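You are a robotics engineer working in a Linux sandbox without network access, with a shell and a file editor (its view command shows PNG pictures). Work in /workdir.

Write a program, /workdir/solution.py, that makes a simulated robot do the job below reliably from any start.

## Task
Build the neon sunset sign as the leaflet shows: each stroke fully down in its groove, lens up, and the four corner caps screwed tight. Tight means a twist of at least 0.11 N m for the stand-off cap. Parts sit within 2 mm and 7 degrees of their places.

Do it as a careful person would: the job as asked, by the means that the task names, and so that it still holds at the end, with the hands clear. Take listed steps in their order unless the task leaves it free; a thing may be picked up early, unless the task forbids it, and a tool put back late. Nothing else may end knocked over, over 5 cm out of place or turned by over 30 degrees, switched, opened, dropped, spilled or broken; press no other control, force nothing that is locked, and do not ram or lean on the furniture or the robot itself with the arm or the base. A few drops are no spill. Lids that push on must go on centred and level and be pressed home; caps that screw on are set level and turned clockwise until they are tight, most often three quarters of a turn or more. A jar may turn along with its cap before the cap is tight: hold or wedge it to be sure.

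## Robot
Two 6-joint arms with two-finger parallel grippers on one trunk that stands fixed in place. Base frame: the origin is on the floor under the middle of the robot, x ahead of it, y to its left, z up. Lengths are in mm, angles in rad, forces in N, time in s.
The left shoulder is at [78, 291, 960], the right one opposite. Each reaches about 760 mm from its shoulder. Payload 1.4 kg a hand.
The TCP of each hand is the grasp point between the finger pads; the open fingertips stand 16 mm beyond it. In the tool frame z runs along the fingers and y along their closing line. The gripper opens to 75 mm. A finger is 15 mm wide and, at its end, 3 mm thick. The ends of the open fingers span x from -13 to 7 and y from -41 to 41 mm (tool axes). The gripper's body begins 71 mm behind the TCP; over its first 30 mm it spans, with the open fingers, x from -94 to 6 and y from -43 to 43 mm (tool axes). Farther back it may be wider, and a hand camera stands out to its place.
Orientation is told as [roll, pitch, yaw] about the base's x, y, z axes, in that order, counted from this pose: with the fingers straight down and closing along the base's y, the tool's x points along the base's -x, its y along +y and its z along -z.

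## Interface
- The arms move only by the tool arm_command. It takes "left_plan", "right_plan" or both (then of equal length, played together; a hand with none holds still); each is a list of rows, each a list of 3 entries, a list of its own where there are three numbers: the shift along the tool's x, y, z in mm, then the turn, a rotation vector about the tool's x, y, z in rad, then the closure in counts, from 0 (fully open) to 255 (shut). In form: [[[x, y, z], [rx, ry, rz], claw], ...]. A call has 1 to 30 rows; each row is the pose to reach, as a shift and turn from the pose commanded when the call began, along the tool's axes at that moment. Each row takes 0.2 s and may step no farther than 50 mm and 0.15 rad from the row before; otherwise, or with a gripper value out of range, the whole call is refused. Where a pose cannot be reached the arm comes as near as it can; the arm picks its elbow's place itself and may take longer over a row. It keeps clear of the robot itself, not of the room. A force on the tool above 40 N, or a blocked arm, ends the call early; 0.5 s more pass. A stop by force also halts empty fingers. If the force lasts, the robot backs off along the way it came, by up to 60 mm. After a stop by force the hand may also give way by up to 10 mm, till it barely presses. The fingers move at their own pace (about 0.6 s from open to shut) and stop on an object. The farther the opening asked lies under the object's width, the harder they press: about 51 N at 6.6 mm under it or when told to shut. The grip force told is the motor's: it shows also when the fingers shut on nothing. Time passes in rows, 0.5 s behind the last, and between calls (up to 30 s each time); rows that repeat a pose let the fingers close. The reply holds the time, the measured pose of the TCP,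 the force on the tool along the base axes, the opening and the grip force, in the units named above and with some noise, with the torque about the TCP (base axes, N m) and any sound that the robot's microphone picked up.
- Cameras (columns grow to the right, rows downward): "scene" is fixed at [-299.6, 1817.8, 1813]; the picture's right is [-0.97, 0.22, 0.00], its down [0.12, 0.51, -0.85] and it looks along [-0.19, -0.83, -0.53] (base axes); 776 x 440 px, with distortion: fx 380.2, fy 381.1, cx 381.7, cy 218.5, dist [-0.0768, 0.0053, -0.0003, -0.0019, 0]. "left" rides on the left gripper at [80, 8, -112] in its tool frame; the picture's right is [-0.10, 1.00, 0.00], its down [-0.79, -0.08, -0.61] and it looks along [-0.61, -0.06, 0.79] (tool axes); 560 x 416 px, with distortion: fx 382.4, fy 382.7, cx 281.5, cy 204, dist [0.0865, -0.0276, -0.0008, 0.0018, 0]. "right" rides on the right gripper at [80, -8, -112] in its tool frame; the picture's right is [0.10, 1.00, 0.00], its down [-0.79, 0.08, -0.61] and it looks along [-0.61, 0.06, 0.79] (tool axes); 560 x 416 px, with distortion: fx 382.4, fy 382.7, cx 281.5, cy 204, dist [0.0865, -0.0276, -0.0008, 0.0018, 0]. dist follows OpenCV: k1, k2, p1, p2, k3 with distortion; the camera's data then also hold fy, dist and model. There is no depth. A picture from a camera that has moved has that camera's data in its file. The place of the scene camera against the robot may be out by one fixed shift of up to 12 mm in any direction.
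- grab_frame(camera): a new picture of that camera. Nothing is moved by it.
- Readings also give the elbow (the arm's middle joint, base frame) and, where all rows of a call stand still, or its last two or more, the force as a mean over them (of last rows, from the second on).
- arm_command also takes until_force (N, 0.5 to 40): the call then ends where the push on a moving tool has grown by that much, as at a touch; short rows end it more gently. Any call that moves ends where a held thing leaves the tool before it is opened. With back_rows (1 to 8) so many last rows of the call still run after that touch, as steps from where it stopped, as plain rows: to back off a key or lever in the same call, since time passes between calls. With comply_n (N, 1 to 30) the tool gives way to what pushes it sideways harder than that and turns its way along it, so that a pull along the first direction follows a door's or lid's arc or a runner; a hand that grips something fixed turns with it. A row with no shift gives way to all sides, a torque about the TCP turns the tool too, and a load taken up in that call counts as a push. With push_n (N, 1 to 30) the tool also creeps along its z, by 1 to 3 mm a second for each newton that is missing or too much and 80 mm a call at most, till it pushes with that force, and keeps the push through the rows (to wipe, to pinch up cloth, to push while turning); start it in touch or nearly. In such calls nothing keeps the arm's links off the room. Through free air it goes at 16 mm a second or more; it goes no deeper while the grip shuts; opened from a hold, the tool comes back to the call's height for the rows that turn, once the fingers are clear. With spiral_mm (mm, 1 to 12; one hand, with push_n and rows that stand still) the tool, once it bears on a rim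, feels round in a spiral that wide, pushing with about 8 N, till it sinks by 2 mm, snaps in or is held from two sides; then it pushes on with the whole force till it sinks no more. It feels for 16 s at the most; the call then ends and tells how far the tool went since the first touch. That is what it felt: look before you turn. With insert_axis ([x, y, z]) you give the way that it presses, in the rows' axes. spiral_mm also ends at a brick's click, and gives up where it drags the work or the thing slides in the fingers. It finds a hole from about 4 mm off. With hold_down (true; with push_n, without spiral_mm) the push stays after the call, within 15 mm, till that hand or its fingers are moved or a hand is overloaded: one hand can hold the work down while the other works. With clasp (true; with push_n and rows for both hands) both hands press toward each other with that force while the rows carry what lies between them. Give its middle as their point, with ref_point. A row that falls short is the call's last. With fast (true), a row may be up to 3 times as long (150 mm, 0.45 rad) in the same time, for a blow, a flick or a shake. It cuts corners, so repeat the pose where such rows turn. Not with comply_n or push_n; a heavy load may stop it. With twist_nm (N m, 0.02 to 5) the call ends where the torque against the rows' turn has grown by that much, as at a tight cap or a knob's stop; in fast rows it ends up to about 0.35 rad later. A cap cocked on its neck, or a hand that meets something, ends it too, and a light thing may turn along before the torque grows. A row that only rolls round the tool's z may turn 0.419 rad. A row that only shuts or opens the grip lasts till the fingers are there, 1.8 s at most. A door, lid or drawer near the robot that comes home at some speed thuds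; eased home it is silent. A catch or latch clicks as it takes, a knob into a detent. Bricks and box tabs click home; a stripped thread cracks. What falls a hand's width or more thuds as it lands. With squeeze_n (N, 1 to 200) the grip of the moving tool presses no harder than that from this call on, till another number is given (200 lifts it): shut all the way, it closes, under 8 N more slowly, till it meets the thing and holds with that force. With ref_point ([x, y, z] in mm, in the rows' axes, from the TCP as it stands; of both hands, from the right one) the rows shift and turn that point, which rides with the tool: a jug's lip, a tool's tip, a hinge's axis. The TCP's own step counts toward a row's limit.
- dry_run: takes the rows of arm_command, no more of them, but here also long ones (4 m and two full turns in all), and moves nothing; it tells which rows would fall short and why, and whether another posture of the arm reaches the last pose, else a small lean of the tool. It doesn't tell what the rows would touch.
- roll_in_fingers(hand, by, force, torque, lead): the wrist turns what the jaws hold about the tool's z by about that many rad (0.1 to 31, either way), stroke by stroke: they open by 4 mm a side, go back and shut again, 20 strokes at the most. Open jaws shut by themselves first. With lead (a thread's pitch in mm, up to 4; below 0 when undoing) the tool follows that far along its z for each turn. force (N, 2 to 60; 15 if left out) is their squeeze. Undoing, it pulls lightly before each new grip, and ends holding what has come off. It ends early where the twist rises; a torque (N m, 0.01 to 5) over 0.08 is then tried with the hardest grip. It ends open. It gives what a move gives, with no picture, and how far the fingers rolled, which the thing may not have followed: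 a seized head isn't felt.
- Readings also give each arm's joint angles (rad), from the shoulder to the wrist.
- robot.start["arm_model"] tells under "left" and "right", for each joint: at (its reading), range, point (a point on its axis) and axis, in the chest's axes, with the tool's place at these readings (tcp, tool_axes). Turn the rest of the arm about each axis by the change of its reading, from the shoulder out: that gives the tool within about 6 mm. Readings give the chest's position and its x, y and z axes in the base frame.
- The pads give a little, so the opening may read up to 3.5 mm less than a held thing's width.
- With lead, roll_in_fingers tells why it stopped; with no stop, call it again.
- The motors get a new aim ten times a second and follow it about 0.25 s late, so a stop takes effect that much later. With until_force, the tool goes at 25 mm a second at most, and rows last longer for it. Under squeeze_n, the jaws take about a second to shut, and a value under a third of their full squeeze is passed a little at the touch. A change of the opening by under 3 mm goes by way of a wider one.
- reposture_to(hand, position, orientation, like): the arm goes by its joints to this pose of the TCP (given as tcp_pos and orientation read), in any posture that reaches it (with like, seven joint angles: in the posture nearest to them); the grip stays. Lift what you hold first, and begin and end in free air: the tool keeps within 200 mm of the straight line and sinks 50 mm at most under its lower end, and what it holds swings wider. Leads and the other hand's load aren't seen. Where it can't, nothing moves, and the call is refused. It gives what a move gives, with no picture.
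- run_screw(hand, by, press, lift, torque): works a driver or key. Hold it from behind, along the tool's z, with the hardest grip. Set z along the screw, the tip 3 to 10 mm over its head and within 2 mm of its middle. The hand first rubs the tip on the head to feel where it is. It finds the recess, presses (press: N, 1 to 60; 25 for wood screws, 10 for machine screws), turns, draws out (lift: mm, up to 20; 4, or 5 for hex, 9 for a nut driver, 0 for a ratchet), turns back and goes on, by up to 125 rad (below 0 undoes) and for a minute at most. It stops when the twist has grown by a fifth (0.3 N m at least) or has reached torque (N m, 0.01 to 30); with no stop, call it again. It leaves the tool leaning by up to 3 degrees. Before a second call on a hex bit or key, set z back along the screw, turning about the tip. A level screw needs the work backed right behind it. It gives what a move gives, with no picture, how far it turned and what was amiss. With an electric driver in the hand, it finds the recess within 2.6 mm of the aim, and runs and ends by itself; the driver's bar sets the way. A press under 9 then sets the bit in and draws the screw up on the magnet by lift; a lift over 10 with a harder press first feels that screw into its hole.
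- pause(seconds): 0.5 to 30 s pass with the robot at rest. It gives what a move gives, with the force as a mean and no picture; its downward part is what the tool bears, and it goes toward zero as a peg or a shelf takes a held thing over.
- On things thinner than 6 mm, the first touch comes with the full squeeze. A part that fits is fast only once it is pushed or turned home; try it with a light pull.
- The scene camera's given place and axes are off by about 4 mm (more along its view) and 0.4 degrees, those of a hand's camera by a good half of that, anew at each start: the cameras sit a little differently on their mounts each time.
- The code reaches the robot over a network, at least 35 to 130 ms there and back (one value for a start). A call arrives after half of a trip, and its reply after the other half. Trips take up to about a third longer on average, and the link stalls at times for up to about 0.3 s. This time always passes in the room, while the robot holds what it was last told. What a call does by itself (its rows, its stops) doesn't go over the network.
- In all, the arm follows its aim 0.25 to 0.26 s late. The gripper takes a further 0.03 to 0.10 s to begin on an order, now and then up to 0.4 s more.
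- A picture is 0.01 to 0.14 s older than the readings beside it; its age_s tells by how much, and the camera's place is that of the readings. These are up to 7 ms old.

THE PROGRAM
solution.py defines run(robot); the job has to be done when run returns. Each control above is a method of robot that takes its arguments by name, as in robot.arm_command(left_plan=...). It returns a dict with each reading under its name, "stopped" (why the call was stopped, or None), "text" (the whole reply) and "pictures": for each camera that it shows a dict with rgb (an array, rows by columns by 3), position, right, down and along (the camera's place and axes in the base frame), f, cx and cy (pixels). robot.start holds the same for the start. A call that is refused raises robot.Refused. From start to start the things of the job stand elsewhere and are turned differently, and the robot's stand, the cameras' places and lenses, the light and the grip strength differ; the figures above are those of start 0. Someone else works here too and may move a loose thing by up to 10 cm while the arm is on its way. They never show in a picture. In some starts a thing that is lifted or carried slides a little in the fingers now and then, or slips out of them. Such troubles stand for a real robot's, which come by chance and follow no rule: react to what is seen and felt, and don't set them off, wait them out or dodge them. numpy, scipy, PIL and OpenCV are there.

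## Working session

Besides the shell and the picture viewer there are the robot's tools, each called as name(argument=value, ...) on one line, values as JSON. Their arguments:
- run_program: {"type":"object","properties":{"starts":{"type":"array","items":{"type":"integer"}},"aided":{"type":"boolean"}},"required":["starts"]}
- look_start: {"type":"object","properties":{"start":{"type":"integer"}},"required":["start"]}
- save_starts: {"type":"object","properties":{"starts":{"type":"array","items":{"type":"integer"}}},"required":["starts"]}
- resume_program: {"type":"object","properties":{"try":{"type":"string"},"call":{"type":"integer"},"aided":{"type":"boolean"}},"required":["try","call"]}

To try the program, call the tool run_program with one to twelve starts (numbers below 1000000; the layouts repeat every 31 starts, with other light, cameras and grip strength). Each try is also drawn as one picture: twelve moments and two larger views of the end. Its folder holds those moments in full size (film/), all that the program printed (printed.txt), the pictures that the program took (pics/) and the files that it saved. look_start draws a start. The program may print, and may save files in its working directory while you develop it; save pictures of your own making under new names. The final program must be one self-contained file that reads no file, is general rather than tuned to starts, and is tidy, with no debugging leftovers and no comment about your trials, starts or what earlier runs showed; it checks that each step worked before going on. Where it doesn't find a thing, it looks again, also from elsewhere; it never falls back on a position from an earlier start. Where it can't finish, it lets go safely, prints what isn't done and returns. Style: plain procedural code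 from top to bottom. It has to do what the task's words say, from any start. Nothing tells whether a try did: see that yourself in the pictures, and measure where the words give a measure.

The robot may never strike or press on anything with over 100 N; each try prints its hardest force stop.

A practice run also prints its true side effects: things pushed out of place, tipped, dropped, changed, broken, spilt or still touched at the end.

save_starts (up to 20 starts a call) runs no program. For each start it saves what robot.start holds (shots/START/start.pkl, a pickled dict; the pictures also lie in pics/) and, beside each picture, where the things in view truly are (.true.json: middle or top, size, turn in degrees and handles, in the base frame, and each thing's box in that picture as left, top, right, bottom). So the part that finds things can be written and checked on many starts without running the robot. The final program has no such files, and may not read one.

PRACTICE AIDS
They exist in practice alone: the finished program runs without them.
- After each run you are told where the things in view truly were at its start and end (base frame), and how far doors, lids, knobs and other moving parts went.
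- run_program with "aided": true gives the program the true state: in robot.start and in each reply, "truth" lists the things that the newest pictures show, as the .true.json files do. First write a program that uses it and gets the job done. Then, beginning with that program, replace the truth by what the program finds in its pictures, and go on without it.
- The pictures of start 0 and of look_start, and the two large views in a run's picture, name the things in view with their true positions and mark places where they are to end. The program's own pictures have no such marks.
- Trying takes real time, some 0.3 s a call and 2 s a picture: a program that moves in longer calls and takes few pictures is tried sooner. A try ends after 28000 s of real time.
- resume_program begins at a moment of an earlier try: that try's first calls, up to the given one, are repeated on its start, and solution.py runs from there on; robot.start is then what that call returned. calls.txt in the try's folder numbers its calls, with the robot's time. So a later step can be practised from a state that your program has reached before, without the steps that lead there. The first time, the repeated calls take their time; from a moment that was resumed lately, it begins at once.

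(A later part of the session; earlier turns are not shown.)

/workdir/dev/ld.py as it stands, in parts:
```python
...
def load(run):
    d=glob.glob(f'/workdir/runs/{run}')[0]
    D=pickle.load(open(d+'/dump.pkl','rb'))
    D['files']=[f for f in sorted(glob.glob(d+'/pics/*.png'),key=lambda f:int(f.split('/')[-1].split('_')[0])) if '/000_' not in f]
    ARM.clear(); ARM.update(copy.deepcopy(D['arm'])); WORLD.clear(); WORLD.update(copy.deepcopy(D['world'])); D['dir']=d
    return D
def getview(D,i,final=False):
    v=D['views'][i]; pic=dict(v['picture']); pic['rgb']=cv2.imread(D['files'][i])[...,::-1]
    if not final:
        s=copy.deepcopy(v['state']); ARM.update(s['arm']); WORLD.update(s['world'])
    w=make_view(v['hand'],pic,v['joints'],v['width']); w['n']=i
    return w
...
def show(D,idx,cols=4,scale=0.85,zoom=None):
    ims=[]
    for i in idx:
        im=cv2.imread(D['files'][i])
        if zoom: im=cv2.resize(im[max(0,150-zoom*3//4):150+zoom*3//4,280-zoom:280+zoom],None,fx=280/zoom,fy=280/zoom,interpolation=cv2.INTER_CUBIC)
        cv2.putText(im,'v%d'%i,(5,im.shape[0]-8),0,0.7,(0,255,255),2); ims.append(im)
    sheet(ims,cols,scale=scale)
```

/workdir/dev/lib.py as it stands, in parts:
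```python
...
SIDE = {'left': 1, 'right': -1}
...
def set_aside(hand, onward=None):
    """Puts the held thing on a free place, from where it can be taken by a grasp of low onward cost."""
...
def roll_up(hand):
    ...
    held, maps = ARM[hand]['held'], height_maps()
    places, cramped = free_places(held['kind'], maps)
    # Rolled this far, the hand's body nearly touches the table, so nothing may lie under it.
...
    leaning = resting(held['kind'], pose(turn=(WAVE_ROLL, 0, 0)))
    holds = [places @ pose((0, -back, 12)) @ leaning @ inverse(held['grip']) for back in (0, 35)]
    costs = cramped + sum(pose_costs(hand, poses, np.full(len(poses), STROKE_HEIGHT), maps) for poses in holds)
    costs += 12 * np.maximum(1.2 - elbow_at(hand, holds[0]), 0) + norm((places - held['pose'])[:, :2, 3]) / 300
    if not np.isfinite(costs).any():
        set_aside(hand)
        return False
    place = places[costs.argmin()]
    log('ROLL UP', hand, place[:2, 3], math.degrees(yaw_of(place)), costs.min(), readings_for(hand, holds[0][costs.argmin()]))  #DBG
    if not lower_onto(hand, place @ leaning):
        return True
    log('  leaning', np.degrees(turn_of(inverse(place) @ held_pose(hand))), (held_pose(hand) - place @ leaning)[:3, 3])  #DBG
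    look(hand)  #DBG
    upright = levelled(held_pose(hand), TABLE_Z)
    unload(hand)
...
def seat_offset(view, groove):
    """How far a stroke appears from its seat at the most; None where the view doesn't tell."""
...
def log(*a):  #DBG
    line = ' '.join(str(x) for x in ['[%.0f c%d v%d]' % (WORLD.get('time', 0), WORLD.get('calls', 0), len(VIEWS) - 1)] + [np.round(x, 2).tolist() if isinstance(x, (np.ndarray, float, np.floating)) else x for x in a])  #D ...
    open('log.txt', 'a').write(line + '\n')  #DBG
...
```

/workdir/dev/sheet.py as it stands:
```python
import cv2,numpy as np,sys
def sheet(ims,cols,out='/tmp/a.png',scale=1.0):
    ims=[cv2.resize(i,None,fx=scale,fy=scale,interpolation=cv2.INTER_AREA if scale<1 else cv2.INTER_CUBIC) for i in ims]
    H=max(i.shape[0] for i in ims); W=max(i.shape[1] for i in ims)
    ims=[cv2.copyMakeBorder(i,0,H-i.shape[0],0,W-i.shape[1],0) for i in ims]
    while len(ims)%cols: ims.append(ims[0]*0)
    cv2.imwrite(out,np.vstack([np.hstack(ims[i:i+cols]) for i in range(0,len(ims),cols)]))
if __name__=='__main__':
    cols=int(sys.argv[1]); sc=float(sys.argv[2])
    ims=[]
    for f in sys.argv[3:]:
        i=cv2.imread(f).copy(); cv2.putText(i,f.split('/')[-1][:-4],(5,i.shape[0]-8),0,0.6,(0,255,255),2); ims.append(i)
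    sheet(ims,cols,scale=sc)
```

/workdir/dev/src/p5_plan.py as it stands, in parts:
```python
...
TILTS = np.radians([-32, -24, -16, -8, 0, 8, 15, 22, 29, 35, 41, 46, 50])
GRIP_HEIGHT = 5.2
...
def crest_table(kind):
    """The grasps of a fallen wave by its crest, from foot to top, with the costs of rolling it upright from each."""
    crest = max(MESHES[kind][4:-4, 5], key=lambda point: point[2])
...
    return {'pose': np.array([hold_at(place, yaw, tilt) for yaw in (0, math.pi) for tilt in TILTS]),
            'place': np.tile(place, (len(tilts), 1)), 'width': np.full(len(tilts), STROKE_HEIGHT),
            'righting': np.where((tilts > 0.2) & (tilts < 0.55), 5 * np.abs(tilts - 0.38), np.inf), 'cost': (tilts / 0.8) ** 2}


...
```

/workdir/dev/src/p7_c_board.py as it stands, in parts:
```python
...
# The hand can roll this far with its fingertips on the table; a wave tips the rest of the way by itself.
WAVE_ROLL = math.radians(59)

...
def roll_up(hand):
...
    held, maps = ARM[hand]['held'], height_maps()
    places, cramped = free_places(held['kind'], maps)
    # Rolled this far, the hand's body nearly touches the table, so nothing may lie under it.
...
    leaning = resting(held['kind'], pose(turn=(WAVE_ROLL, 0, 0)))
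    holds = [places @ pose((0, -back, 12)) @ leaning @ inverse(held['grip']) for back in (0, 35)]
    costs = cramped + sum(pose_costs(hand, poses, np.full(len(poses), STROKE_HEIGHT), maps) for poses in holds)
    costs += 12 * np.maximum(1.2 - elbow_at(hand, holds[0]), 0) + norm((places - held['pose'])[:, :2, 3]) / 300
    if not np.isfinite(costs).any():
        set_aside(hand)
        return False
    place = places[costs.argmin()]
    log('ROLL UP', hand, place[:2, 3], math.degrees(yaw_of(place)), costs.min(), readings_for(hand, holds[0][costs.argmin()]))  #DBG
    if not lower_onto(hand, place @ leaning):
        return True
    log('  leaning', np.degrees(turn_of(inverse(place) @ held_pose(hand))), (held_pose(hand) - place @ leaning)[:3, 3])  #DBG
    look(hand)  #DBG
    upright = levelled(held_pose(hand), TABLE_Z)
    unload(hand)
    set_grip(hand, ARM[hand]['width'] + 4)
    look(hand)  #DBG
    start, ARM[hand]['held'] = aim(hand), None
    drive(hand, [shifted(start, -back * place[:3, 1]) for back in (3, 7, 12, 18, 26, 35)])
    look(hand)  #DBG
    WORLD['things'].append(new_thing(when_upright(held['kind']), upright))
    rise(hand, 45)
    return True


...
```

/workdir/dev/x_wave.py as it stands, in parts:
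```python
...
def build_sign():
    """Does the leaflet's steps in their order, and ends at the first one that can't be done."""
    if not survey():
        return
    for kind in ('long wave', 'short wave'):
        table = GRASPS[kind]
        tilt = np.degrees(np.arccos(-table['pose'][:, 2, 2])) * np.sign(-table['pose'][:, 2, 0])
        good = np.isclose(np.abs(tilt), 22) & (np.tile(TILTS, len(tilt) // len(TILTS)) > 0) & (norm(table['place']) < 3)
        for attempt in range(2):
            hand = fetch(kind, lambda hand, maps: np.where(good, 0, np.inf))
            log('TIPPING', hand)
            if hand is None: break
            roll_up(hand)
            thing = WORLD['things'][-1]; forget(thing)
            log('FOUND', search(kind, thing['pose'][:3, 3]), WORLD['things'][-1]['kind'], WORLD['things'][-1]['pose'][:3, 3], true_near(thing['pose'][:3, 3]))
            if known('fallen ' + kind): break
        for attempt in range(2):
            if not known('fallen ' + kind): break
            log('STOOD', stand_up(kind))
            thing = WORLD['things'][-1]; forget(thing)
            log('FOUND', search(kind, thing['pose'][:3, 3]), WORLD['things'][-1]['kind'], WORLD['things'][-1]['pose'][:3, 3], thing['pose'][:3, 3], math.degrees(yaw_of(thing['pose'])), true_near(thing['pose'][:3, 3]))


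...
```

View /tmp/a.png

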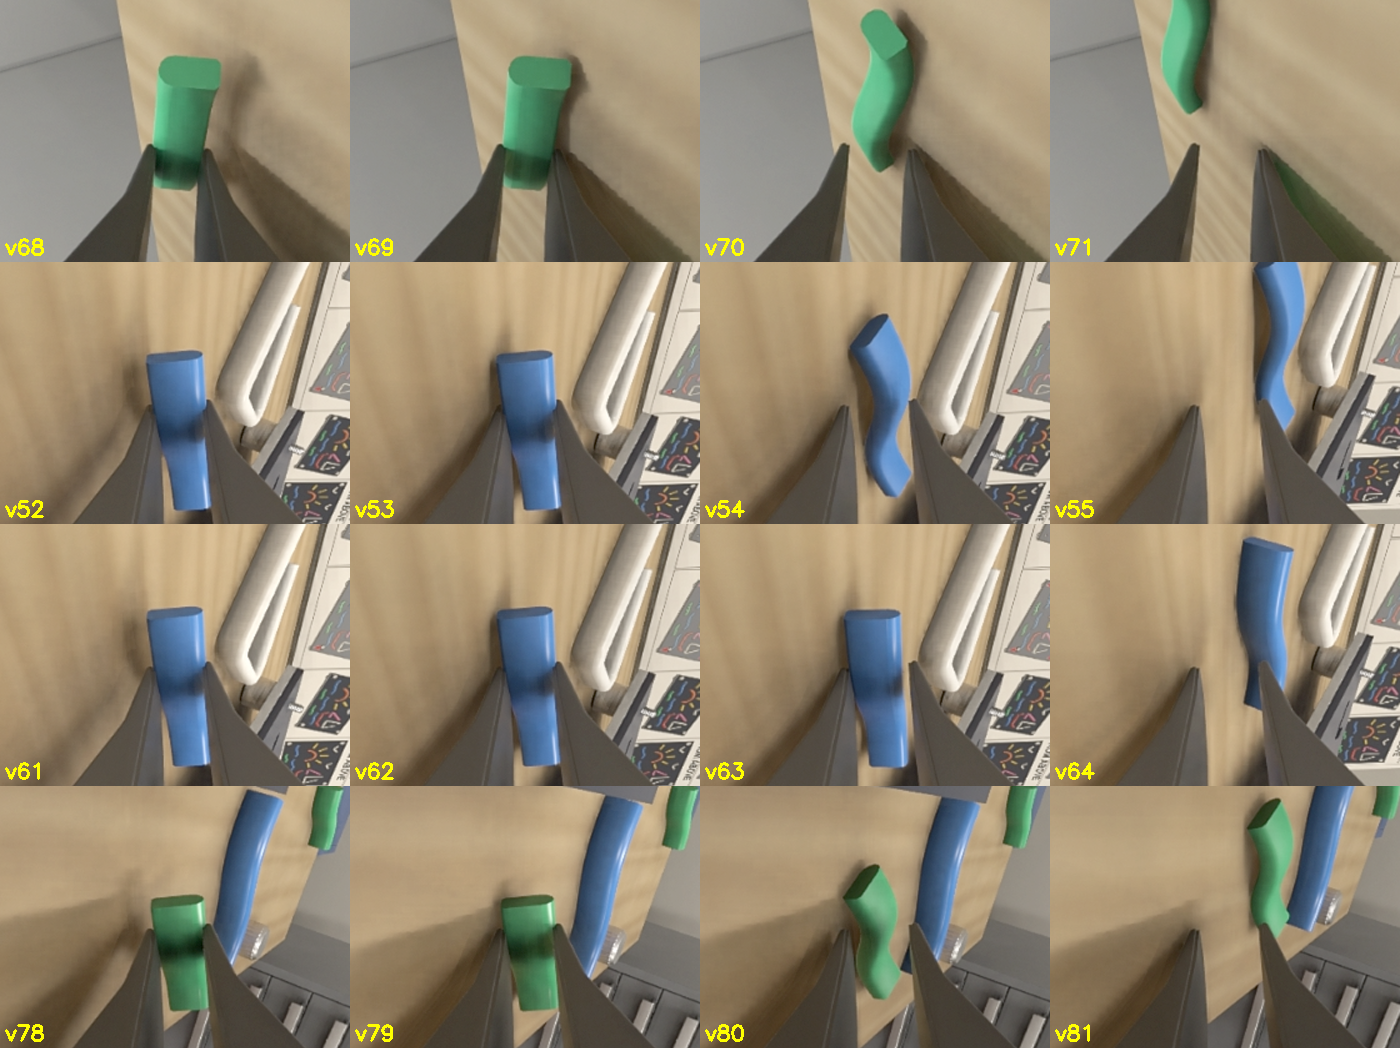

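```bash
cd /workdir/dev; python - <<'E'
def sub(f,a,b,n=1):
    s=open(f).read(); assert s.count(a)==n,(f,a,s.count(a)); open(f,'w').write(s.replace(a,b))
sub('src/p5_plan.py',"""    place, tilts = np.array([crest[0], 0, crest[2] - GRIP_HEIGHT - 2.3]), np.tile(TILTS, 2)
""","""    # The hold is shallow, or the lower finger would meet the table before the rolled wave does.
    place, tilts = np.array([crest[0], 0, max(crest[2] - 0.6, 8.8) - GRIP_HEIGHT]), np.tile(TILTS, 2)
""")
sub('src/p7_c_board.py',"for back in (0, 35)]","for back in (0, 20)]")
sub('src/p7_c_board.py',"(3, 7, 12, 18, 26, 35)","(2, 5, 9, 14, 19, 23)")
sub('src/p7_c_board.py',"math.radians(59)","math.radians(60)")
s=open('x_wave.py').read()
s=s.replace("for kind in ('long wave', 'short wave'):","for kind in ('short wave', 'long wave'):")
open('x_wave.py','w').write(s)
E
./mk.sh x_wave.py; python -c "import lib"
```

```text
(no output)
```

run_program(starts=[22,28], aided=true)

```text
start 22: the program ran to its end; ended at 242 s after 149 calls; force stops 0; side effects: none; picture: runs/043_start22/film.png
truly, at the start (base frame, mm): grooved backboard middle [464.0, 0.0, 760.0], turned -84.0 degrees; neon sun middle [517.0, 374.0, 748.0], turned -97.0 degrees; neon ray middle [342.0, 220.0, 748.0], turned -178.0 degrees; neon ray middle [641.0, 232.0, 748.0], turned 0.0 degrees; neon ray middle [239.0, -78.0, 748.0], turned -53.0 degrees; neon ray middle [299.0, -228.0, 748.0], turned 46.0 degrees; neon ray middle [281.0, -309.0, 748.0], turned -96.0 degrees; neon hull middle [687.0, -366.0, 748.0], turned -28.0 degrees; neon mainsail middle [488.0, 266.0, 748.0], turned 14.0 degrees; long neon wave middle [354.0, 302.0, 748.0], turned -6.0 degrees; long neon wave middle [575.0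, -309.0, 748.0], turned 49.0 degrees; long neon wave middle [602.0, 429.0, 748.0], turned 35.0 degrees; short neon wave middle [377.0, -322.0, 748.0], turned -12.0 degrees; neon gull middle [481.0, -343.0, 748.0], turned 58.0 degrees; neon gull middle [436.0, 407.0, 748.0], turned -36.0 degrees; stand-off cap middle [296.0, 241.0, 747.0], turned 179.0 degrees
truly, at the end (base frame, mm): grooved backboard middle [464.0, 0.0, 760.0], turned -84.0 degrees; neon sun middle [517.0, 374.0, 748.0], turned -97.0 degrees; neon ray middle [299.0, -228.0, 748.0], turned 46.0 degrees; neon ray middle [281.0, -309.0, 748.0], turned -96.0 degrees; neon hull middle [687.0, -366.0, 748.0], turned -28.0 degrees; neon mainsail middle [488.0, 266.0, 748.0], turned 14.0 degrees; neon jib middle [267.0, -386.0, 748.0], turned -111.0 degrees; long neon wave middle [354.0, 302.0, 748.0], turned -6.0 degrees; long neon wave middle [419.0, -323.0, 748.0], turned 60.0 degrees; long neon wave middle [602.0, 429.0, 748.0], turned 35.0 degrees; short neon wave middle [516.0, -254.0, 748.0], turned 59.0 degrees; neon gull middle [481.0, -343.0, 748.0], turned 58.0 degrees; neon gull middle [436.0, 407.0, 748.0], turned -36.0 degrees; stand-off cap middle [342.0, -246.0, 747.0], turned -9.0 degrees; stand-off cap middle [460.0, -226.0, 747.0], turned -141.0 degrees; folded teal t-shirt middle [422.0, 647.0, 771.0], turned -89.0 degrees
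Not done: stroke 1 (sun), stroke 2 (ray), stroke 3 (ray), stroke 4 (ray), stroke 5 (ray), stroke 6 (ray), stroke 7 (hull), stroke 8 (mainsail), stroke 9 (jib), stroke 10 (long wave), stroke 11 (long wave), stroke 12 (long wave), stroke 13 (short wave), stroke 14 (short wave), stroke 15 (gull), stroke 16 (gull), cap 1, cap 2, cap 3, cap 4

start 28: the program ran to its end; ended at 587 s after 362 calls; force stops 1, the hardest at 40 N; side effects: none; picture: runs/043_start28/film.png
truly, at the start (base frame, mm): grooved backboard middle [530.0, 40.0, 760.0], turned -90.0 degrees; neon sun middle [710.0, 409.0, 748.0], turned 9.0 degrees; neon ray middle [336.0, 373.0, 748.0], turned 107.0 degrees; neon ray middle [343.0, 271.0, 748.0], turned 141.0 degrees; neon ray middle [751.0, -169.0, 748.0], turned -96.0 degrees; neon ray middle [444.0, -238.0, 748.0], turned 6.0 degrees; neon ray middle [684.0, 60.0, 748.0], turned -84.0 degrees; neon hull middle [712.0, -261.0, 748.0], turned -119.0 degrees; neon mainsail middle [620.0, 271.0, 748.0], turned -57.0 degrees; neon jib middle [582.0, -188.0, 748.0], turned -20.0 degrees; long neon wave middle [530.0, 381.0, 748.0], turned -167.0 degrees; long neon wave middle [368.0, -192.0, 748.0], turned 4.0 degrees; long neon wave middle [479.0, 286.0, 748.0], turned -145.0 degrees; short neon wave middle [404.0, -344.0, 748.0], turned 48.0 degrees; short neon wave middle [549.0, 448.0, 748.0], turned 157.0 degrees; neon gull middle [525.0, -283.0, 748.0], turned 92.0 degrees
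truly, at the end (base frame, mm): grooved backboard middle [530.0, 40.0, 760.0], turned -90.0 degrees; neon sun middle [710.0, 409.0, 748.0], turned 9.0 degrees; neon ray middle [751.0, -169.0, 748.0], turned -96.0 degrees; neon ray middle [444.0, -238.0, 748.0], turned 6.0 degrees; neon ray middle [684.0, 60.0, 748.0], turned -84.0 degrees; neon hull middle [712.0, -261.0, 748.0], turned -119.0 degrees; neon mainsail middle [620.0, 271.0, 748.0], turned -57.0 degrees; neon jib middle [582.0, -188.0, 748.0], turned -20.0 degrees; long neon wave middle [479.0, -178.0, 747.0], turned -20.0 degrees; long neon wave middle [368.0, -192.0, 748.0], turned 4.0 degrees; long neon wave middle [479.0, 286.0, 748.0], turned -145.0 degrees; short neon wave middle [404.0, -344.0, 748.0], turned 48.0 degrees; short neon wave middle [437.0, 346.0, 746.0], turned 19.0 degrees; neon gull middle [525.0, -283.0, 748.0], turned 92.0 degrees; stand-off cap middle [329.0, -260.0, 747.0], turned 92.0 degrees
Setting a fallen short wave upright.
Setting a fallen short wave upright.
Setting a fallen long wave upright.
Setting a fallen long wave upright.
Not done: stroke 1 (sun), stroke 2 (ray), stroke 3 (ray), stroke 4 (ray), stroke 5 (ray), stroke 6 (ray), stroke 7 (hull), stroke 8 (mainsail), stroke 9 (jib), stroke 10 (long wave), stroke 11 (long wave), stroke 12 (long wave), stroke 13 (short wave), stroke 14 (short wave), stroke 15 (gull), stroke 16 (gull), cap 1, cap 2, cap 3, cap 4
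```

```bash
cd /workdir/dev; for s in 22 28; do echo == $s; grep -v "settle\|calm\|  board\|shown\|refit\|rival\|SEARCH\|take_in\|  fallen\|leaning" ../runs/043_start$s/log.txt | sed -n '/PLAN/,$p' | cut -c1-200 | head -90; done
```

```text
== 22
[129 c83 v33] PLAN short wave ('right', 0.8, [369.0, -319.0, 740.0], 'tilt', 22, 'skew', 0, '')
[145 c89 v35] closed 7.2 50.8 level 740.26 miss [-0.63, -1.07, 0.25]
[145 c90 v36]   grip ([-0.3, -0.1, -0.0], 0.66, 0.89) ([-0.8, -0.1, 0.0], 0.71, 0.71)
[145 c90 v36] TIPPING right
[150 c92 v37]   grip ([-0.3, -0.1, -0.0], 0.86, 0.58) ([-0.7, -0.1, 0.0], 0.96, 0.43)
[152 c93 v37] DOWN short wave [-0.98, -0.5, -0.39]
[162 c99 v38] FOUND True short wave [505.89, -247.68, 740.0] ('short neon wave', [516.0, -252.0, 748.0], 60.0, 0, [740.0, 755.0])
[162 c99 v38] PLAN short wave ('right', 0.5, [506.0, -248.0, 740.0], 'tilt', 22, 'skew', 0, '')
[172 c105 v40] closed 7.3 49.8 level 740.72 miss [0.03, 0.43, 0.16]
[172 c106 v41]   grip ([0.2, 0.0, 0.0], 0.54, 0.87) ([0.7, 0.0, 0.0], 0.72, 0.62)
[172 c106 v41] TIPPING right
[175 c108 v42]   grip ([0.3, -0.1, 0.0], 0.69, 0.7) ([0.6, -0.0, 0.1], 0.97, 0.41)
[177 c109 v42] DOWN short wave [-1.17, -0.59, 0.01]
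[187 c115 v43] FOUND True short wave [506.69, -249.59, 740.0] ('short neon wave', [516.0, -254.0, 748.0], 59.0, 0, [740.0, 755.0])
[187 c115 v43] PLAN long wave ('right', 0.6, [567.0, -306.0, 740.0], 'tilt', 22, 'skew', 0, '')
[202 c124 v45] closed 6.8 49.9 level 740.29 miss [0.16, -0.21, 1.62]
[202 c125 v46]   grip ([-0.0, -0.1, -0.0], 0.59, 0.83) ([0.0, -0.1, 0.0], 0.62, 0.83)
[202 c125 v46] TIPPING right
[207 c127 v47]   grip ([-0.1, -0.1, -0.0], 0.62, 0.9) ([-0.3, -0.1, 0.0], 0.63, 0.84)
[208 c128 v47] DOWN long wave [-1.46, -0.36, 0.19]
[217 c133 v48] FOUND True long wave [409.83, -320.11, 740.0] ('long neon wave', [418.0, -323.0, 748.0], 60.0, 0, [740.0, 755.0])
[217 c133 v48] PLAN long wave ('right', 0.5, [410.0, -320.0, 740.0], 'tilt', 22, 'skew', 0, '')
[227 c139 v50] closed 6.7 49.7 level 740.54 miss [0.39, 0.33, 0.69]
[227 c140 v51]   grip ([0.0, -0.1, 0.0], 0.57, 0.84) ([-0.1, -0.0, 0.0], 0.57, 0.82)
[227 c140 v51] TIPPING right
[230 c142 v52]   grip ([0.1, -0.1, 0.0], 0.62, 0.84) ([-0.1, -0.0, 0.0], 0.62, 0.81)
[231 c143 v52] DOWN long wave [-0.77, 0.97, 0.08]
[240 c148 v53] FOUND True long wave [410.38, -319.21, 740.0] ('long neon wave', [419.0, -323.0, 748.0], 60.0, 0, [740.0, 755.0])
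== 28
[134 c87 v33] PLAN short wave ('left', 0.5, [552.0, 452.0, 740.0], 'tilt', 22, 'skew', 0, '')
[156 c97 v35] closed 7.0 53.7 level 740.51 miss [0.5, 0.98, 0.19]
[156 c98 v36]   grip ([0.1, 0.2, 0.0], 0.96, 0.47) ([-0.0, 0.3, 0.0], 0.89, 0.45)
[156 c98 v36] TIPPING left
[156 c98 v36] ROLL UP left [436.0, 352.0] 180.0 1.85 [-0.55, 0.98, 1.59, 0.76, 0.61, -0.05]
[161 c100 v37]   grip ([0.1, 0.1, 0.0], 0.93, 0.4) ([0.1, 0.1, 0.0], 0.96, 0.29)
[163 c101 v37] DOWN short wave [0.93, 0.13, 1.77]
[173 c110 v41] FOUND True fallen short wave [437.13, 365.21, 740.0] ('short neon wave', [434.0, 363.0, 746.0], 178.0, 90, [736.0, 756.0])
[177 c112 v42] PLAN fallen short wave ('left', 0.6, [438.0, 367.0, 740.0], 'tilt', 22, 'skew', 0, '')
[187 c118 v44] closed 14.1 53.8 level 741.0 miss [-0.21, 0.58, -0.19]
[187 c119 v45]   grip ([0.1, 0.1, 0.0], 0.28, 1.18) ([-0.3, 0.0, 0.4], 0.71, 0.74)
[187 c119 v45] ROLL UP left [364.0, -128.0] -120.0 3.93 [1.05, 0.85, 2.25, -1.03, 1.63, -1.26]
[193 c121 v46]   grip ([0.2, 0.1, 0.0], 0.25, 1.25) ([1.4, 0.2, 0.0], 0.58, 0.75)
[195 c122 v46] TEXT left hand out of reach, approached as far as the arm can: row 3 (row 3: the arm would meet the robot's body; short by 10.0 mm and 0.017 rad)
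[195 c122 v46] STOPPED None
[195 c122 v46] DOWN fallen short wave [-0.03, -0.04, 3.68]
[196 c124 v47] TEXT left hand out of reach, approached as far as the arm can: row 3 (row 3: the arm would meet the robot's body; short by 4.0 mm and 0.017 rad)
[196 c124 v47] STOPPED None
[198 c127 v48] TEXT left hand out of reach, approached as far as the arm can: row 2 (row 2: the arm would meet the robot's body; short by 5.0 mm and 0.0 rad)
[198 c127 v48] STOPPED None
[200 c129 v49] STOOD True
[211 c135 v50] FOUND True fallen short wave [367.45, -127.6, 740.0] [363.97, -128.04, 740.0] -120.12 ('short neon wave', [360.0, -131.0, 746.0], 60.0, 90, [736.0, 756.0])
[214 c137 v51] PLAN fallen short wave ('right', 0.6, [368.0, -127.0, 740.0], 'tilt', 22, 'skew', 0, '')
[224 c143 v53] closed 0.0 41.2 level 741.47 miss [-3.25, -0.96, -5.83]
[229 c146 v53] PLAN fallen short wave ('left', 0.6, [367.0, -129.0, 741.0], 'tilt', 22, 'skew', 0, '')
[250 c158 v55] closed 0.2 40.3 level 741.99 miss [-1.12, 2.51, -1.14]
[255 c161 v55] PLAN fallen short wave ('right', 2.3, [367.0, -129.0, 742.0], 'tilt', 15, 'skew', 0, '')
[275 c171 v57] closed 0.3 41.9 level 742.41 miss [-1.71, -0.57, -0.61]
[280 c174 v57] PLAN fallen short wave ('left', 2.7, [370.0, -132.0, 742.0], 'tilt', 15, 'skew', 0, '')
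[300 c185 v59] closed 0.0 41.8 level 742.26 miss [-0.84, 1.02, -0.47]
[305 c188 v59] PLAN fallen short wave ('left', 1.2, [371.0, -131.0, 742.0], 'tilt', 8, 'skew', 0, [436.0, 352.0])
[327 c200 v61] closed 0.3 41.2 level 742.02 miss [-0.04, -0.15, -0.68]
[332 c203 v61] PLAN fallen short wave ('right', 1.7, [370.0, -133.0, 742.0], 'tilt', 8, 'skew', 0, [484.0, -296.0])
[351 c213 v63] closed 0.0 42.2 level 741.73 miss [0.91, -0.14, -0.96]
[355 c216 v63] PLAN fallen short wave ('left', 2.6, [371.0, -133.0, 742.0], 'tilt', 8, 'skew', 0, [436.0, 352.0])
[377 c228 v65] closed 0.1 41.5 level 742.43 miss [-0.45, 0.58, -1.42]
[382 c231 v65] PLAN fallen short wave ('left', 3.0, [371.0, -137.0, 742.0], 'tilt', 41, 'skew', 0, [436.0, 352.0])
[403 c243 v67] closed 13.6 53.8 level 743.02 miss [0.17, -0.33, 1.79]
[403 c244 v68]   grip None ([2.8, -0.0, 0.3], 0.31, 1.13)
[412 c247 v69]   grip ([-0.0, 0.1, -0.0], 0.21, 1.22) ([-1.2, 0.0, 0.2], 0.36, 1.05)
[414 c248 v69] DOWN fallen short wave [0.46, -0.09, 3.46]
[419 c251 v69] PLAN fallen short wave ('left', 2.3, [436.0, 352.0, 740.0], 'tilt', 22, 'skew', 0, '')
[432 c258 v71] closed 13.9 54.4 level 741.63 miss [0.36, 0.57, 0.41]
[432 c259 v72]   grip ([-0.4, -0.1, -0.0], 0.69, 0.68) ([-0.5, -0.1, -0.3], 0.73, 0.54)
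[432 c259 v72] ROLL UP left [436.0, 352.0] -160.0 1.4 [-0.6, 0.82, 2.02, -0.01, 0.51, 0.21]
[439 c261 v73]   grip ([-0.4, -0.3, -0.0], 0.57, 0.83) ([-0.4, -0.3, -0.3], 0.72, 0.62)
[440 c262 v73] DOWN fallen short wave [1.39, -0.83, 1.63]
[447 c269 v76] STOOD True
[450 c271 v77] FOUND True fallen short wave [439.65, 347.91, 740.0] [437.39, 351.17, 740.0] -160.11 ('short neon wave', [437.0, 346.0, 746.0], 19.0, 90, [736.0, 756.0])
[450 c271 v77] PLAN long wave ('left', 0.5, [532.0, 384.0, 740.0], 'tilt', 22, 'skew', 0, '')
[459 c277 v79] closed 6.6 53.8 level 739.74 miss [0.12, -0.85, 0.9]
[459 c278 v80]   grip ([0.0, 0.1, 0.0], 0.62, 0.74) ([-0.2, 0.1, -0.0], 0.68, 0.7)
[459 c278 v80] TIPPING left
[459 c278 v80] ROLL UP left [364.0, -104.0] -120.0 4.17 [1.06, 0.91, 2.3, -1.27, 1.69, -0.94]
[464 c279 v80] TEXT left hand out of reach, approached as far as the arm can: row 25 (row 25: the arm would meet the robot's body; short by 11.0 mm and 0.0 rad)
[464 c279 v80] STOPPED None
[468 c282 v80] TEXT left hand out of reach, approached as far as the arm can: row 3 (row 3: the arm would meet the robot's body; short by 12.0 mm and 0.0 rad)
[468 c282 v80] STOPPED None
[468 c283 v81]   grip ([0.0, 0.1, -0.0], 0.59, 0.77) ([-0.2, 0.1, -0.0], 0.67, 0.72)
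[468 c284 v81] TEXT left hand out of reach, approached as far as the arm can: row 1 (row 1: the arm would meet the robot's body; short by 28.0 mm and 0.017 rad)
[468 c284 v81] STOPPED None
[468 c284 v81] DOWN long wave [-1.25, 2.52, 31.2]
[473 c289 v83] TEXT left hand out of reach, approached as far as the arm can: row 2 (row 2: the arm would meet the robot's body; short by 5.0 mm and 0.0 rad)
[473 c289 v83] STOPPED None
[484 c296 v85] FOUND True fallen long wave [371.52, -107.25, 740.0] ('long neon wave', [365.0, -111.0, 747.0], 61.0, 90, [735.0, 760.0])
[488 c298 v86] PLAN fallen long wave ('right', 0.6, [373.0, -109.0, 740.0], 'tilt', 22, 'skew', 0, '')
[498 c304 v88] TEXT stopped in row 1 (right hand): the force on the tool passed its limit at 40 N (the readings are from after the stop); the commanded pose is now the measured one
[498 c304 v88] STOPPED stopped in row 1 (right hand): the force on the tool passed its limit at 40 N (the readings are from after the stop); the commanded pose is now the measured one
[498 c304 v88] closed 0.0 41.1 level 741.69 miss [-2.9, -2.4, -8.86]
[502 c307 v88] PLAN fallen long wave ('left', 0.6, [371.0, -110.0, 742.0], 'tilt', 22, 'skew', 0, '')
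[530 c325 v90] closed 14.1 54.4 level 741.5 miss [-0.78, 1.16, 1.27]
[530 c326 v91]   grip ([-0.2, 0.2, -0.0], 0.33, 1.16) ([0.2, 0.2, 0.5], 0.62, 0.81)
[530 c326 v91] ROLL UP left [364.0, -128.0] -120.0 2.55 [1.04, 0.85, 2.26, -1.06, 1.62, -1.26]
[535 c328 v92]   grip ([-0.3, 0.3, -0.0], 0.27, 1.19) ([0.2, 0.3, 0.6], 0.54, 0.86)
[536 c329 v92] TEXT left hand out of reach, approached as far as the arm can: row 2 (row 2: the arm would meet the robot's body; short by 4.0 mm and 0.0 rad)
[536 c329 v92] STOPPED None
[536 c329 v92] DOWN fallen long wave [0.53, 1.43, 4.4]
[537 c331 v93] TEXT left hand out of reach, approached as far as the arm can: row 5 (row 5: the arm would meet the robot's body; short by 4.0 mm and 0.017 rad)
[537 c331 v93] STOPPED None
[540 c334 v94] TEXT left hand out of reach, approached as far as the arm can: row 2 (row 2: the arm would meet the robot's body; short by 5.0 mm and 0.0 rad)
[540 c334 v94] STOPPED None
[542 c336 v95] STOOD True
[552 c342 v96] FOUND True fallen long wave [368.41, -128.04, 740.0] [364.53, -126.57, 740.0] -119.91 ('long neon wave', [361.0, -131.0, 747.0], 59.0, 90, [735.0, 760.0])
[556 c344 v97] PLAN fallen long wave ('right', 0.6, [369.0, -128.0, 740.0], 'tilt', 22, 'skew', 0, '')
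[567 c351 v99] closed 14.2 54.0 level 741.72 miss [0.87, 0.66, 1.74]
[567 c352 v100]   grip ([-0.1, -0.3, -0.0], 0.78, 0.64) ([-0.3, -0.3, -0.1], 0.9, 0.4)
[572 c354 v101]   grip ([-0.0, -0.3, -0.0], 0.73, 0.59) ([-0.2, -0.3, -0.2], 0.93, 0.34)
[574 c355 v101] DOWN fallen long wave [-0.55, 0.23, 1.11]
[578 c358 v101] STOOD False
[583 c361 v102] FOUND True fallen long wave [484.74, -174.57, 740.0] [483.45, -175.77, 740.0] 160.23 ('long neon wave', [479.0, -178.0, 747.0], -20.0, 90, [735.0, 760.0])
```

```bash
cd /workdir/dev; grep -n "" ../runs/043_start28/log.txt | awk -F'[][ ]' '{t=$2+0; if ((t>=214&&t<=250)||(t>=488&&t<=502)) print}' | cut -c1-190; python -c "
from ld import *
D=load('043_start28'); show(D,[51,52,53,54,55,86,87,88],4,0.6)
for tag,r,a in D['trace']:
    if 492<r['t']<500 : print(r['t'],r['right_tcp_pos'],r['right_force'],r['right_width'],a['right'][:3,3].round(1),r['right_joint angles'],r['left_tcp_pos'])
"
```

```text
72:[214 c137 v51]   fallen [0.26, 1.12] ('short neon wave', [360.0, -131.0, 746.0], 60.0, 90, [736.0, 756.0])
73:[214 c137 v51] PLAN fallen short wave ('right', 0.6, [368.0, -127.0, 740.0], 'tilt', 22, 'skew', 0, '')
74:[219 c139 v52]   refit fallen short wave [-1.1, -1.18, 0.77] -0.24 51 0.96 0.42
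75:[219 c139 v52]   settle [-1.01, -0.75, -25.09] [-0.03, 0.16, -0.1] [0.0, 0.0, -1.0]
76:[221 c140 v52]   settle [-0.69, -0.15, -0.7] [0.03, 0.09, -0.0] [-1.0, 0.0, -2.0]
77:[221 c141 v53]   refit fallen short wave [0.48, -0.1, 0.25] 0.02 66 0.97 0.43
78:[221 c141 v53]   settle [-0.21, -0.23, -15.47] [-0.06, 0.12, 0.02] [-1.0, 0.0, -2.0]
79:[223 c142 v53]   settle [0.22, 0.2, 0.27] [-0.09, -0.03, -0.05] [-0.0, 0.0, -1.0]
80:[224 c143 v53] closed 0.0 41.2 level 741.47 miss [-3.25, -0.96, -5.83]
81:[229 c146 v53] PLAN fallen short wave ('left', 0.6, [367.0, -129.0, 741.0], 'tilt', 22, 'skew', 0, '')
82:[242 c151 v54]   refit fallen short wave [-0.48, 0.09, 0.32] -1.96 54 0.79 0.66
83:[242 c151 v54]   rival 1.22
84:[242 c151 v54]   settle [-0.43, -2.28, -27.43] [-0.18, -0.09, -2.34] [-0.0, -2.0, -3.0]
85:[245 c153 v54]   settle [0.24, -0.39, 1.2] [-0.1, -0.1, -0.01] [-0.0, -2.0, -2.0]
86:[245 c154 v55]   refit fallen short wave [-0.27, -0.61, 0.2] -0.25 54 0.79 0.58
87:[245 c154 v55]   settle [0.02, -1.03, -13.59] [-0.08, -0.11, -0.25] [-0.0, -2.0, -2.0]
88:[248 c156 v55]   settle [-0.49, 1.25, -1.41] [0.19, 0.16, -0.01] [-1.0, -1.0, -3.0]
89:[249 c157 v55]   settle [-0.84, 1.85, -0.22] [0.29, 0.34, 0.02] [-1.0, -1.0, -3.0]
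90:[250 c158 v55] closed 0.2 40.3 level 741.99 miss [-1.12, 2.51, -1.14]
203:[488 c298 v86]   fallen [0.22, 1.15] ('long neon wave', [365.0, -111.0, 747.0], 61.0, 90, [735.0, 760.0])
204:[488 c298 v86] PLAN fallen long wave ('right', 0.6, [373.0, -109.0, 740.0], 'tilt', 22, 'skew', 0, '')
205:[493 c300 v87]   refit fallen long wave [-1.44, -0.08, 0.77] -0.16 51 0.91 0.47
206:[493 c300 v87]   settle [-0.86, -0.21, -26.35] [0.17, 0.31, -0.06] [1.0, -0.0, -2.0]
207:[495 c301 v87]   settle [-0.44, 0.04, 0.67] [-0.11, -0.18, -0.08] [-0.0, -0.0, -1.0]
208:[495 c302 v88]   refit fallen long wave [-0.5, -1.46, 0.71] 0.11 68 0.93 0.39
209:[495 c302 v88]   settle [-0.96, -1.4, -13.64] [-0.15, -0.17, 0.04] [-0.0, -0.0, -1.0]
210:[497 c303 v88]   settle [-0.38, -0.56, -0.35] [-0.19, 0.04, 0.04] [-0.0, -1.0, -2.0]
211:[498 c304 v88] TEXT stopped in row 1 (right hand): the force on the tool passed its limit at 40 N (the readings are from after the stop); the commanded pose is now the measured one
212:[498 c304 v88] STOPPED stopped in row 1 (right hand): the force on the tool passed its limit at 40 N (the readings are from after the stop); the commanded pose is now the measured one
213:[498 c304 v88] closed 0.0 41.1 level 741.69 miss [-2.9, -2.4, -8.86]
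214:[502 c307 v88] PLAN fallen long wave ('left', 0.6, [371.0, -110.0, 742.0], 'tilt', 22, 'skew', 0, '')
492.8 [373.4, -102.8, 807.2] [0.1, 0.3, 0.5] 26.0 [ 374.  -102.9  805.1] [0.525, 0.431, 0.0, 2.023, 0.377, 1.356, -0.543] [231.3, 377.3, 945.2]
494.9 [372.8, -103.0, 780.1] [0.1, 0.3, 1.5] 26.0 [ 372.8 -103.2  778.6] [0.522, 0.501, 0.0, 2.051, 0.284, 1.347, -0.543] [231.3, 377.3, 945.2]
497.0 [372.0, -103.8, 766.7] [0.1, 0.6, -0.2] 26.0 [ 371.5 -104.5  764.9] [0.522, 0.532, 0.0, 2.072, 0.23, 1.349, -0.543] [231.2, 377.3, 945.2]
497.9 [374.5, -102.1, 775.1] [-1.0, -0.4, 2.4] 0.0 [ 371.5 -104.5  764.9] [0.522, 0.51, 0.0, 2.065, 0.244, 1.347, -0.543] [231.3, 377.4, 945.2]
499.9 [371.0, -104.2, 769.4] [-0.5, -1.2, 0.4] 0.0 [ 372.9 -103.2  773.6] [0.52, 0.52, 0.0, 2.075, 0.236, 1.346, -0.545] [231.3, 377.3, 945.2]
```

View /tmp/a.png

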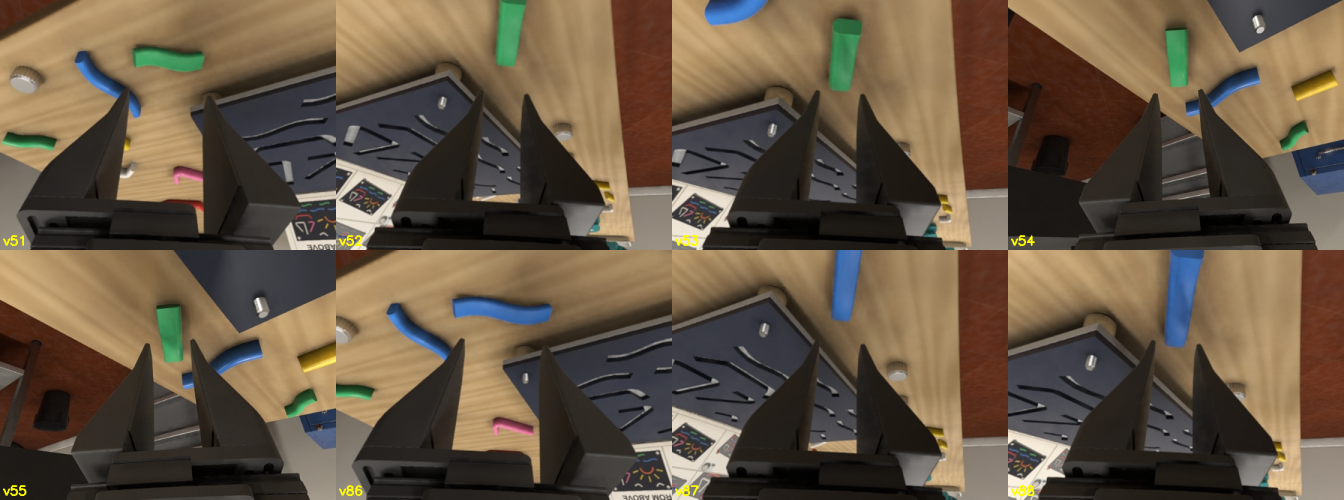

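```bash
cd /workdir/dev; python - <<'E'
def sub(f,a,b,n=1):
    s=open(f).read(); assert s.count(a)==n,(f,a,s.count(a)); open(f,'w').write(s.replace(a,b))
sub('src/p5_plan.py',"max(crest[2] - 0.6, 8.8) - GRIP_HEIGHT","crest[2] - 2.2 - GRIP_HEIGHT")
sub('src/p7_c_board.py',"""    if not np.isfinite(costs).any():
        set_aside(hand)
""","""    costs[places[:, 1, 3] * SIDE[hand] < 100] = np.inf
    if not np.isfinite(costs).any():
        set_aside(hand)
""")
E
./mk.sh; python final.py; python undef.py ../solution.py; grep -n "DBG\|dbg\|truth" ../solution.py; wc -l ../solution.py
(python oracle2.py 3 > o1.txt 2>&1 &) ; cat > t36.py <<'E'
# seat check on recorded views of seated strokes
import ld,lib,glob
from lib import *
n=0;out=[]
lib.log=lambda *a: out.append(a)
for run in sorted(glob.glob('/workdir/runs/030_start*'))[:3]:
    D=ld.load(run.split('/')[-1]); lib.log=lambda *a: out.append(a)
    for l in open(run+'/log.txt'):
        w=l.split()
        if len(w)>5 and w[3]=='offset' and int(w[4]) in (7,14,15):
            v=ld.getview(D,int(w[2][1:-1])); print(run[-8:],w[4],w[5],round(float(seat_offset(v,int(w[4])) or -1),2),[a for a in out if 'dark' in a[0]]); out.clear()
E
timeout 40 python t36.py; sleep 8; cat o1.txt
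```

```text
unused globals ['_', 'run']
unused in find_things {'place'}
unused in rake {'maps'}
unused in stand_up {'maps'}
2909 ../solution.py
_start37 7 0.66 0.66 []
_start37 14 0.2 0.2 []
_start37 15 0.73 0.73 []
_start37 14 0.36 0.35 []
_start37 7 0.53 0.59 []
_start37 15 0.62 0.63 []
_start37 14 0.37 0.36 []
_start37 7 0.59 0.65 []
_start37 15 0.68 0.72 []
_start41 7 1.24 1.24 []
_start41 14 0.65 0.65 []
_start41 15 0.49 0.49 []
_start41 14 1.04 1.04 []
_start41 7 1.54 1.57 []
_start41 7 2.08 2.08 []
_start41 7 1.86 1.86 []
_start41 15 0.86 0.89 []
_start41 7 0.68 0.68 []
_start41 14 1.08 0.97 []
_start41 7 1.52 1.58 []
_start41 7 1.18 1.18 []
_start41 15 0.86 0.86 []
_start43 7 0.49 0.49 []
_start43 14 0.84 0.84 []
_start43 15 0.77 0.77 []
_start43 14 1.03 1.03 []
_start43 7 0.99 0.97 []
_start43 15 1.08 1.1 []
_start43 14 0.76 0.7 []
_start43 7 1.36 1.42 []
_start43 7 0.43 0.43 []
_start43 15 1.08 1.09 []
```

```bash
cd /workdir/dev; sleep 12; cat o1.txt; cp ../solution.py final_v14.py; rm -rf src_v14; cp -r src src_v14; sed -n '/^# -* setting up what has toppled/,/^# -* setting a stroke in/p' ../solution.py
```

```text
3 ["END ('Stroke 15, the gull, is in.',)", "END ('Stroke 16, the gull, is in.',)", "END ('Cap 3 is tight after 4.0 turns.',)", "END ('Cap 4 is tight after 4.0 turns.',)", "END ('Cap 1 is tight after 4.0 turns.',)", "END ('Cap 2 is tight after 4.0 turns.',)", "END ('The sign is built.',)"]
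# ---------------------------------------------------------------- setting up what has toppled

# The hand can roll this far with its fingertips on the table; a wave tips the rest of the way by itself.
WAVE_ROLL = math.radians(60)


def tell_sides(thing):
    """Tells a fallen stroke's lens from its foot: a ray shows that from its ends, a wave from its sides."""
    kind, flip, for_flip = thing['kind'], flat_pose(0, 0, 0, math.pi), 0.0
    directions = (0, 180) if kind == 'fallen ray' else (90, -90)
    for _, view in zip(range(3), close_views(nearer_hand(thing['pose'][:3, 3]), thing['pose'], directions)):
        fits = [fit_about(view, kind, thing['pose'] @ T, close_spread(thing), (0,)) for T in (np.eye(4), flip)]
        if all(fits) and min(fit['miss'] for fit in fits) < 0.85:
            thing['pose'], for_flip = fits[0]['pose'], for_flip + fits[0]['miss'] - fits[1]['miss']
        if abs(for_flip) > 0.25:
            break
    thing['pose'] = thing['pose'] @ (flip if for_flip > 0 else np.eye(4))


def roll_up(hand):
    """Rolls the held wave most of the way onto its foot and draws the fingers from under it; False without room for that."""
    held, maps = ARM[hand]['held'], height_maps()
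    places, cramped = free_places(held['kind'], maps)
    # Rolled this far, the hand's body nearly touches the table, so nothing may lie under it.
    maps = maps[0], cv2.dilate(maps[1] + 15 * np.float32(maps[1] > TABLE_Z), disc(6))
    leaning = resting(held['kind'], pose(turn=(WAVE_ROLL, 0, 0)))
    holds = [places @ pose((0, -back, 12)) @ leaning @ inverse(held['grip']) for back in (0, 20)]
    costs = cramped + sum(pose_costs(hand, poses, np.full(len(poses), STROKE_HEIGHT), maps) for poses in holds)
    costs += 12 * np.maximum(1.2 - elbow_at(hand, holds[0]), 0) + norm((places - held['pose'])[:, :2, 3]) / 300
    costs[places[:, 1, 3] * SIDE[hand] < 100] = np.inf
    if not np.isfinite(costs).any():
        set_aside(hand)
        return False
    place = places[costs.argmin()]
    if not lower_onto(hand, place @ leaning):
        return True
    upright = levelled(held_pose(hand), TABLE_Z)
    unload(hand)
    set_grip(hand, ARM[hand]['width'] + 4)
    start, ARM[hand]['held'] = aim(hand), None
    drive(hand, [shifted(start, -back * place[:3, 1]) for back in (2, 5, 9, 14, 19, 23)])
    WORLD['things'].append(new_thing(when_upright(held['kind']), upright))
    rise(hand, 45)
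    return True


def stand_up(kind):
    """Takes a fallen thing and sets it on its foot; False if it can't be taken."""
    fallen = 'fallen ' + kind
    for thing in known(fallen) if kind in LINES else ():
        tell_sides(thing)
    hand = fetch(fallen, lambda hand, maps: GRASPS[fallen]['righting'])
    if hand is None:
        return not known(fallen)
    print(f'Setting a {fallen} upright.')
    if kind.endswith('wave'):
        return roll_up(hand)
    held, holds = ARM[hand]['held'], GRASPS[kind]['pose']
    grip = held['grip'] @ FALLS[kind]
    grasp = np.argmin(((holds - inverse(grip))[:, :3, :3] ** 2).sum((1, 2)))
    # The wrist turns as far as the table lets it; the thing drops through the last few degrees.
    grip[:3, :3] = holds[grasp, :3, :3].T
    ARM[hand]['held'] = dict(new_thing(kind, levelled(held['pose'], TABLE_Z)), grasp=grasp, grip=grip, taken=grip)
    rise(hand, 45)
    set_aside(hand)
    return True


# ---------------------------------------------------------------- setting a stroke in
```

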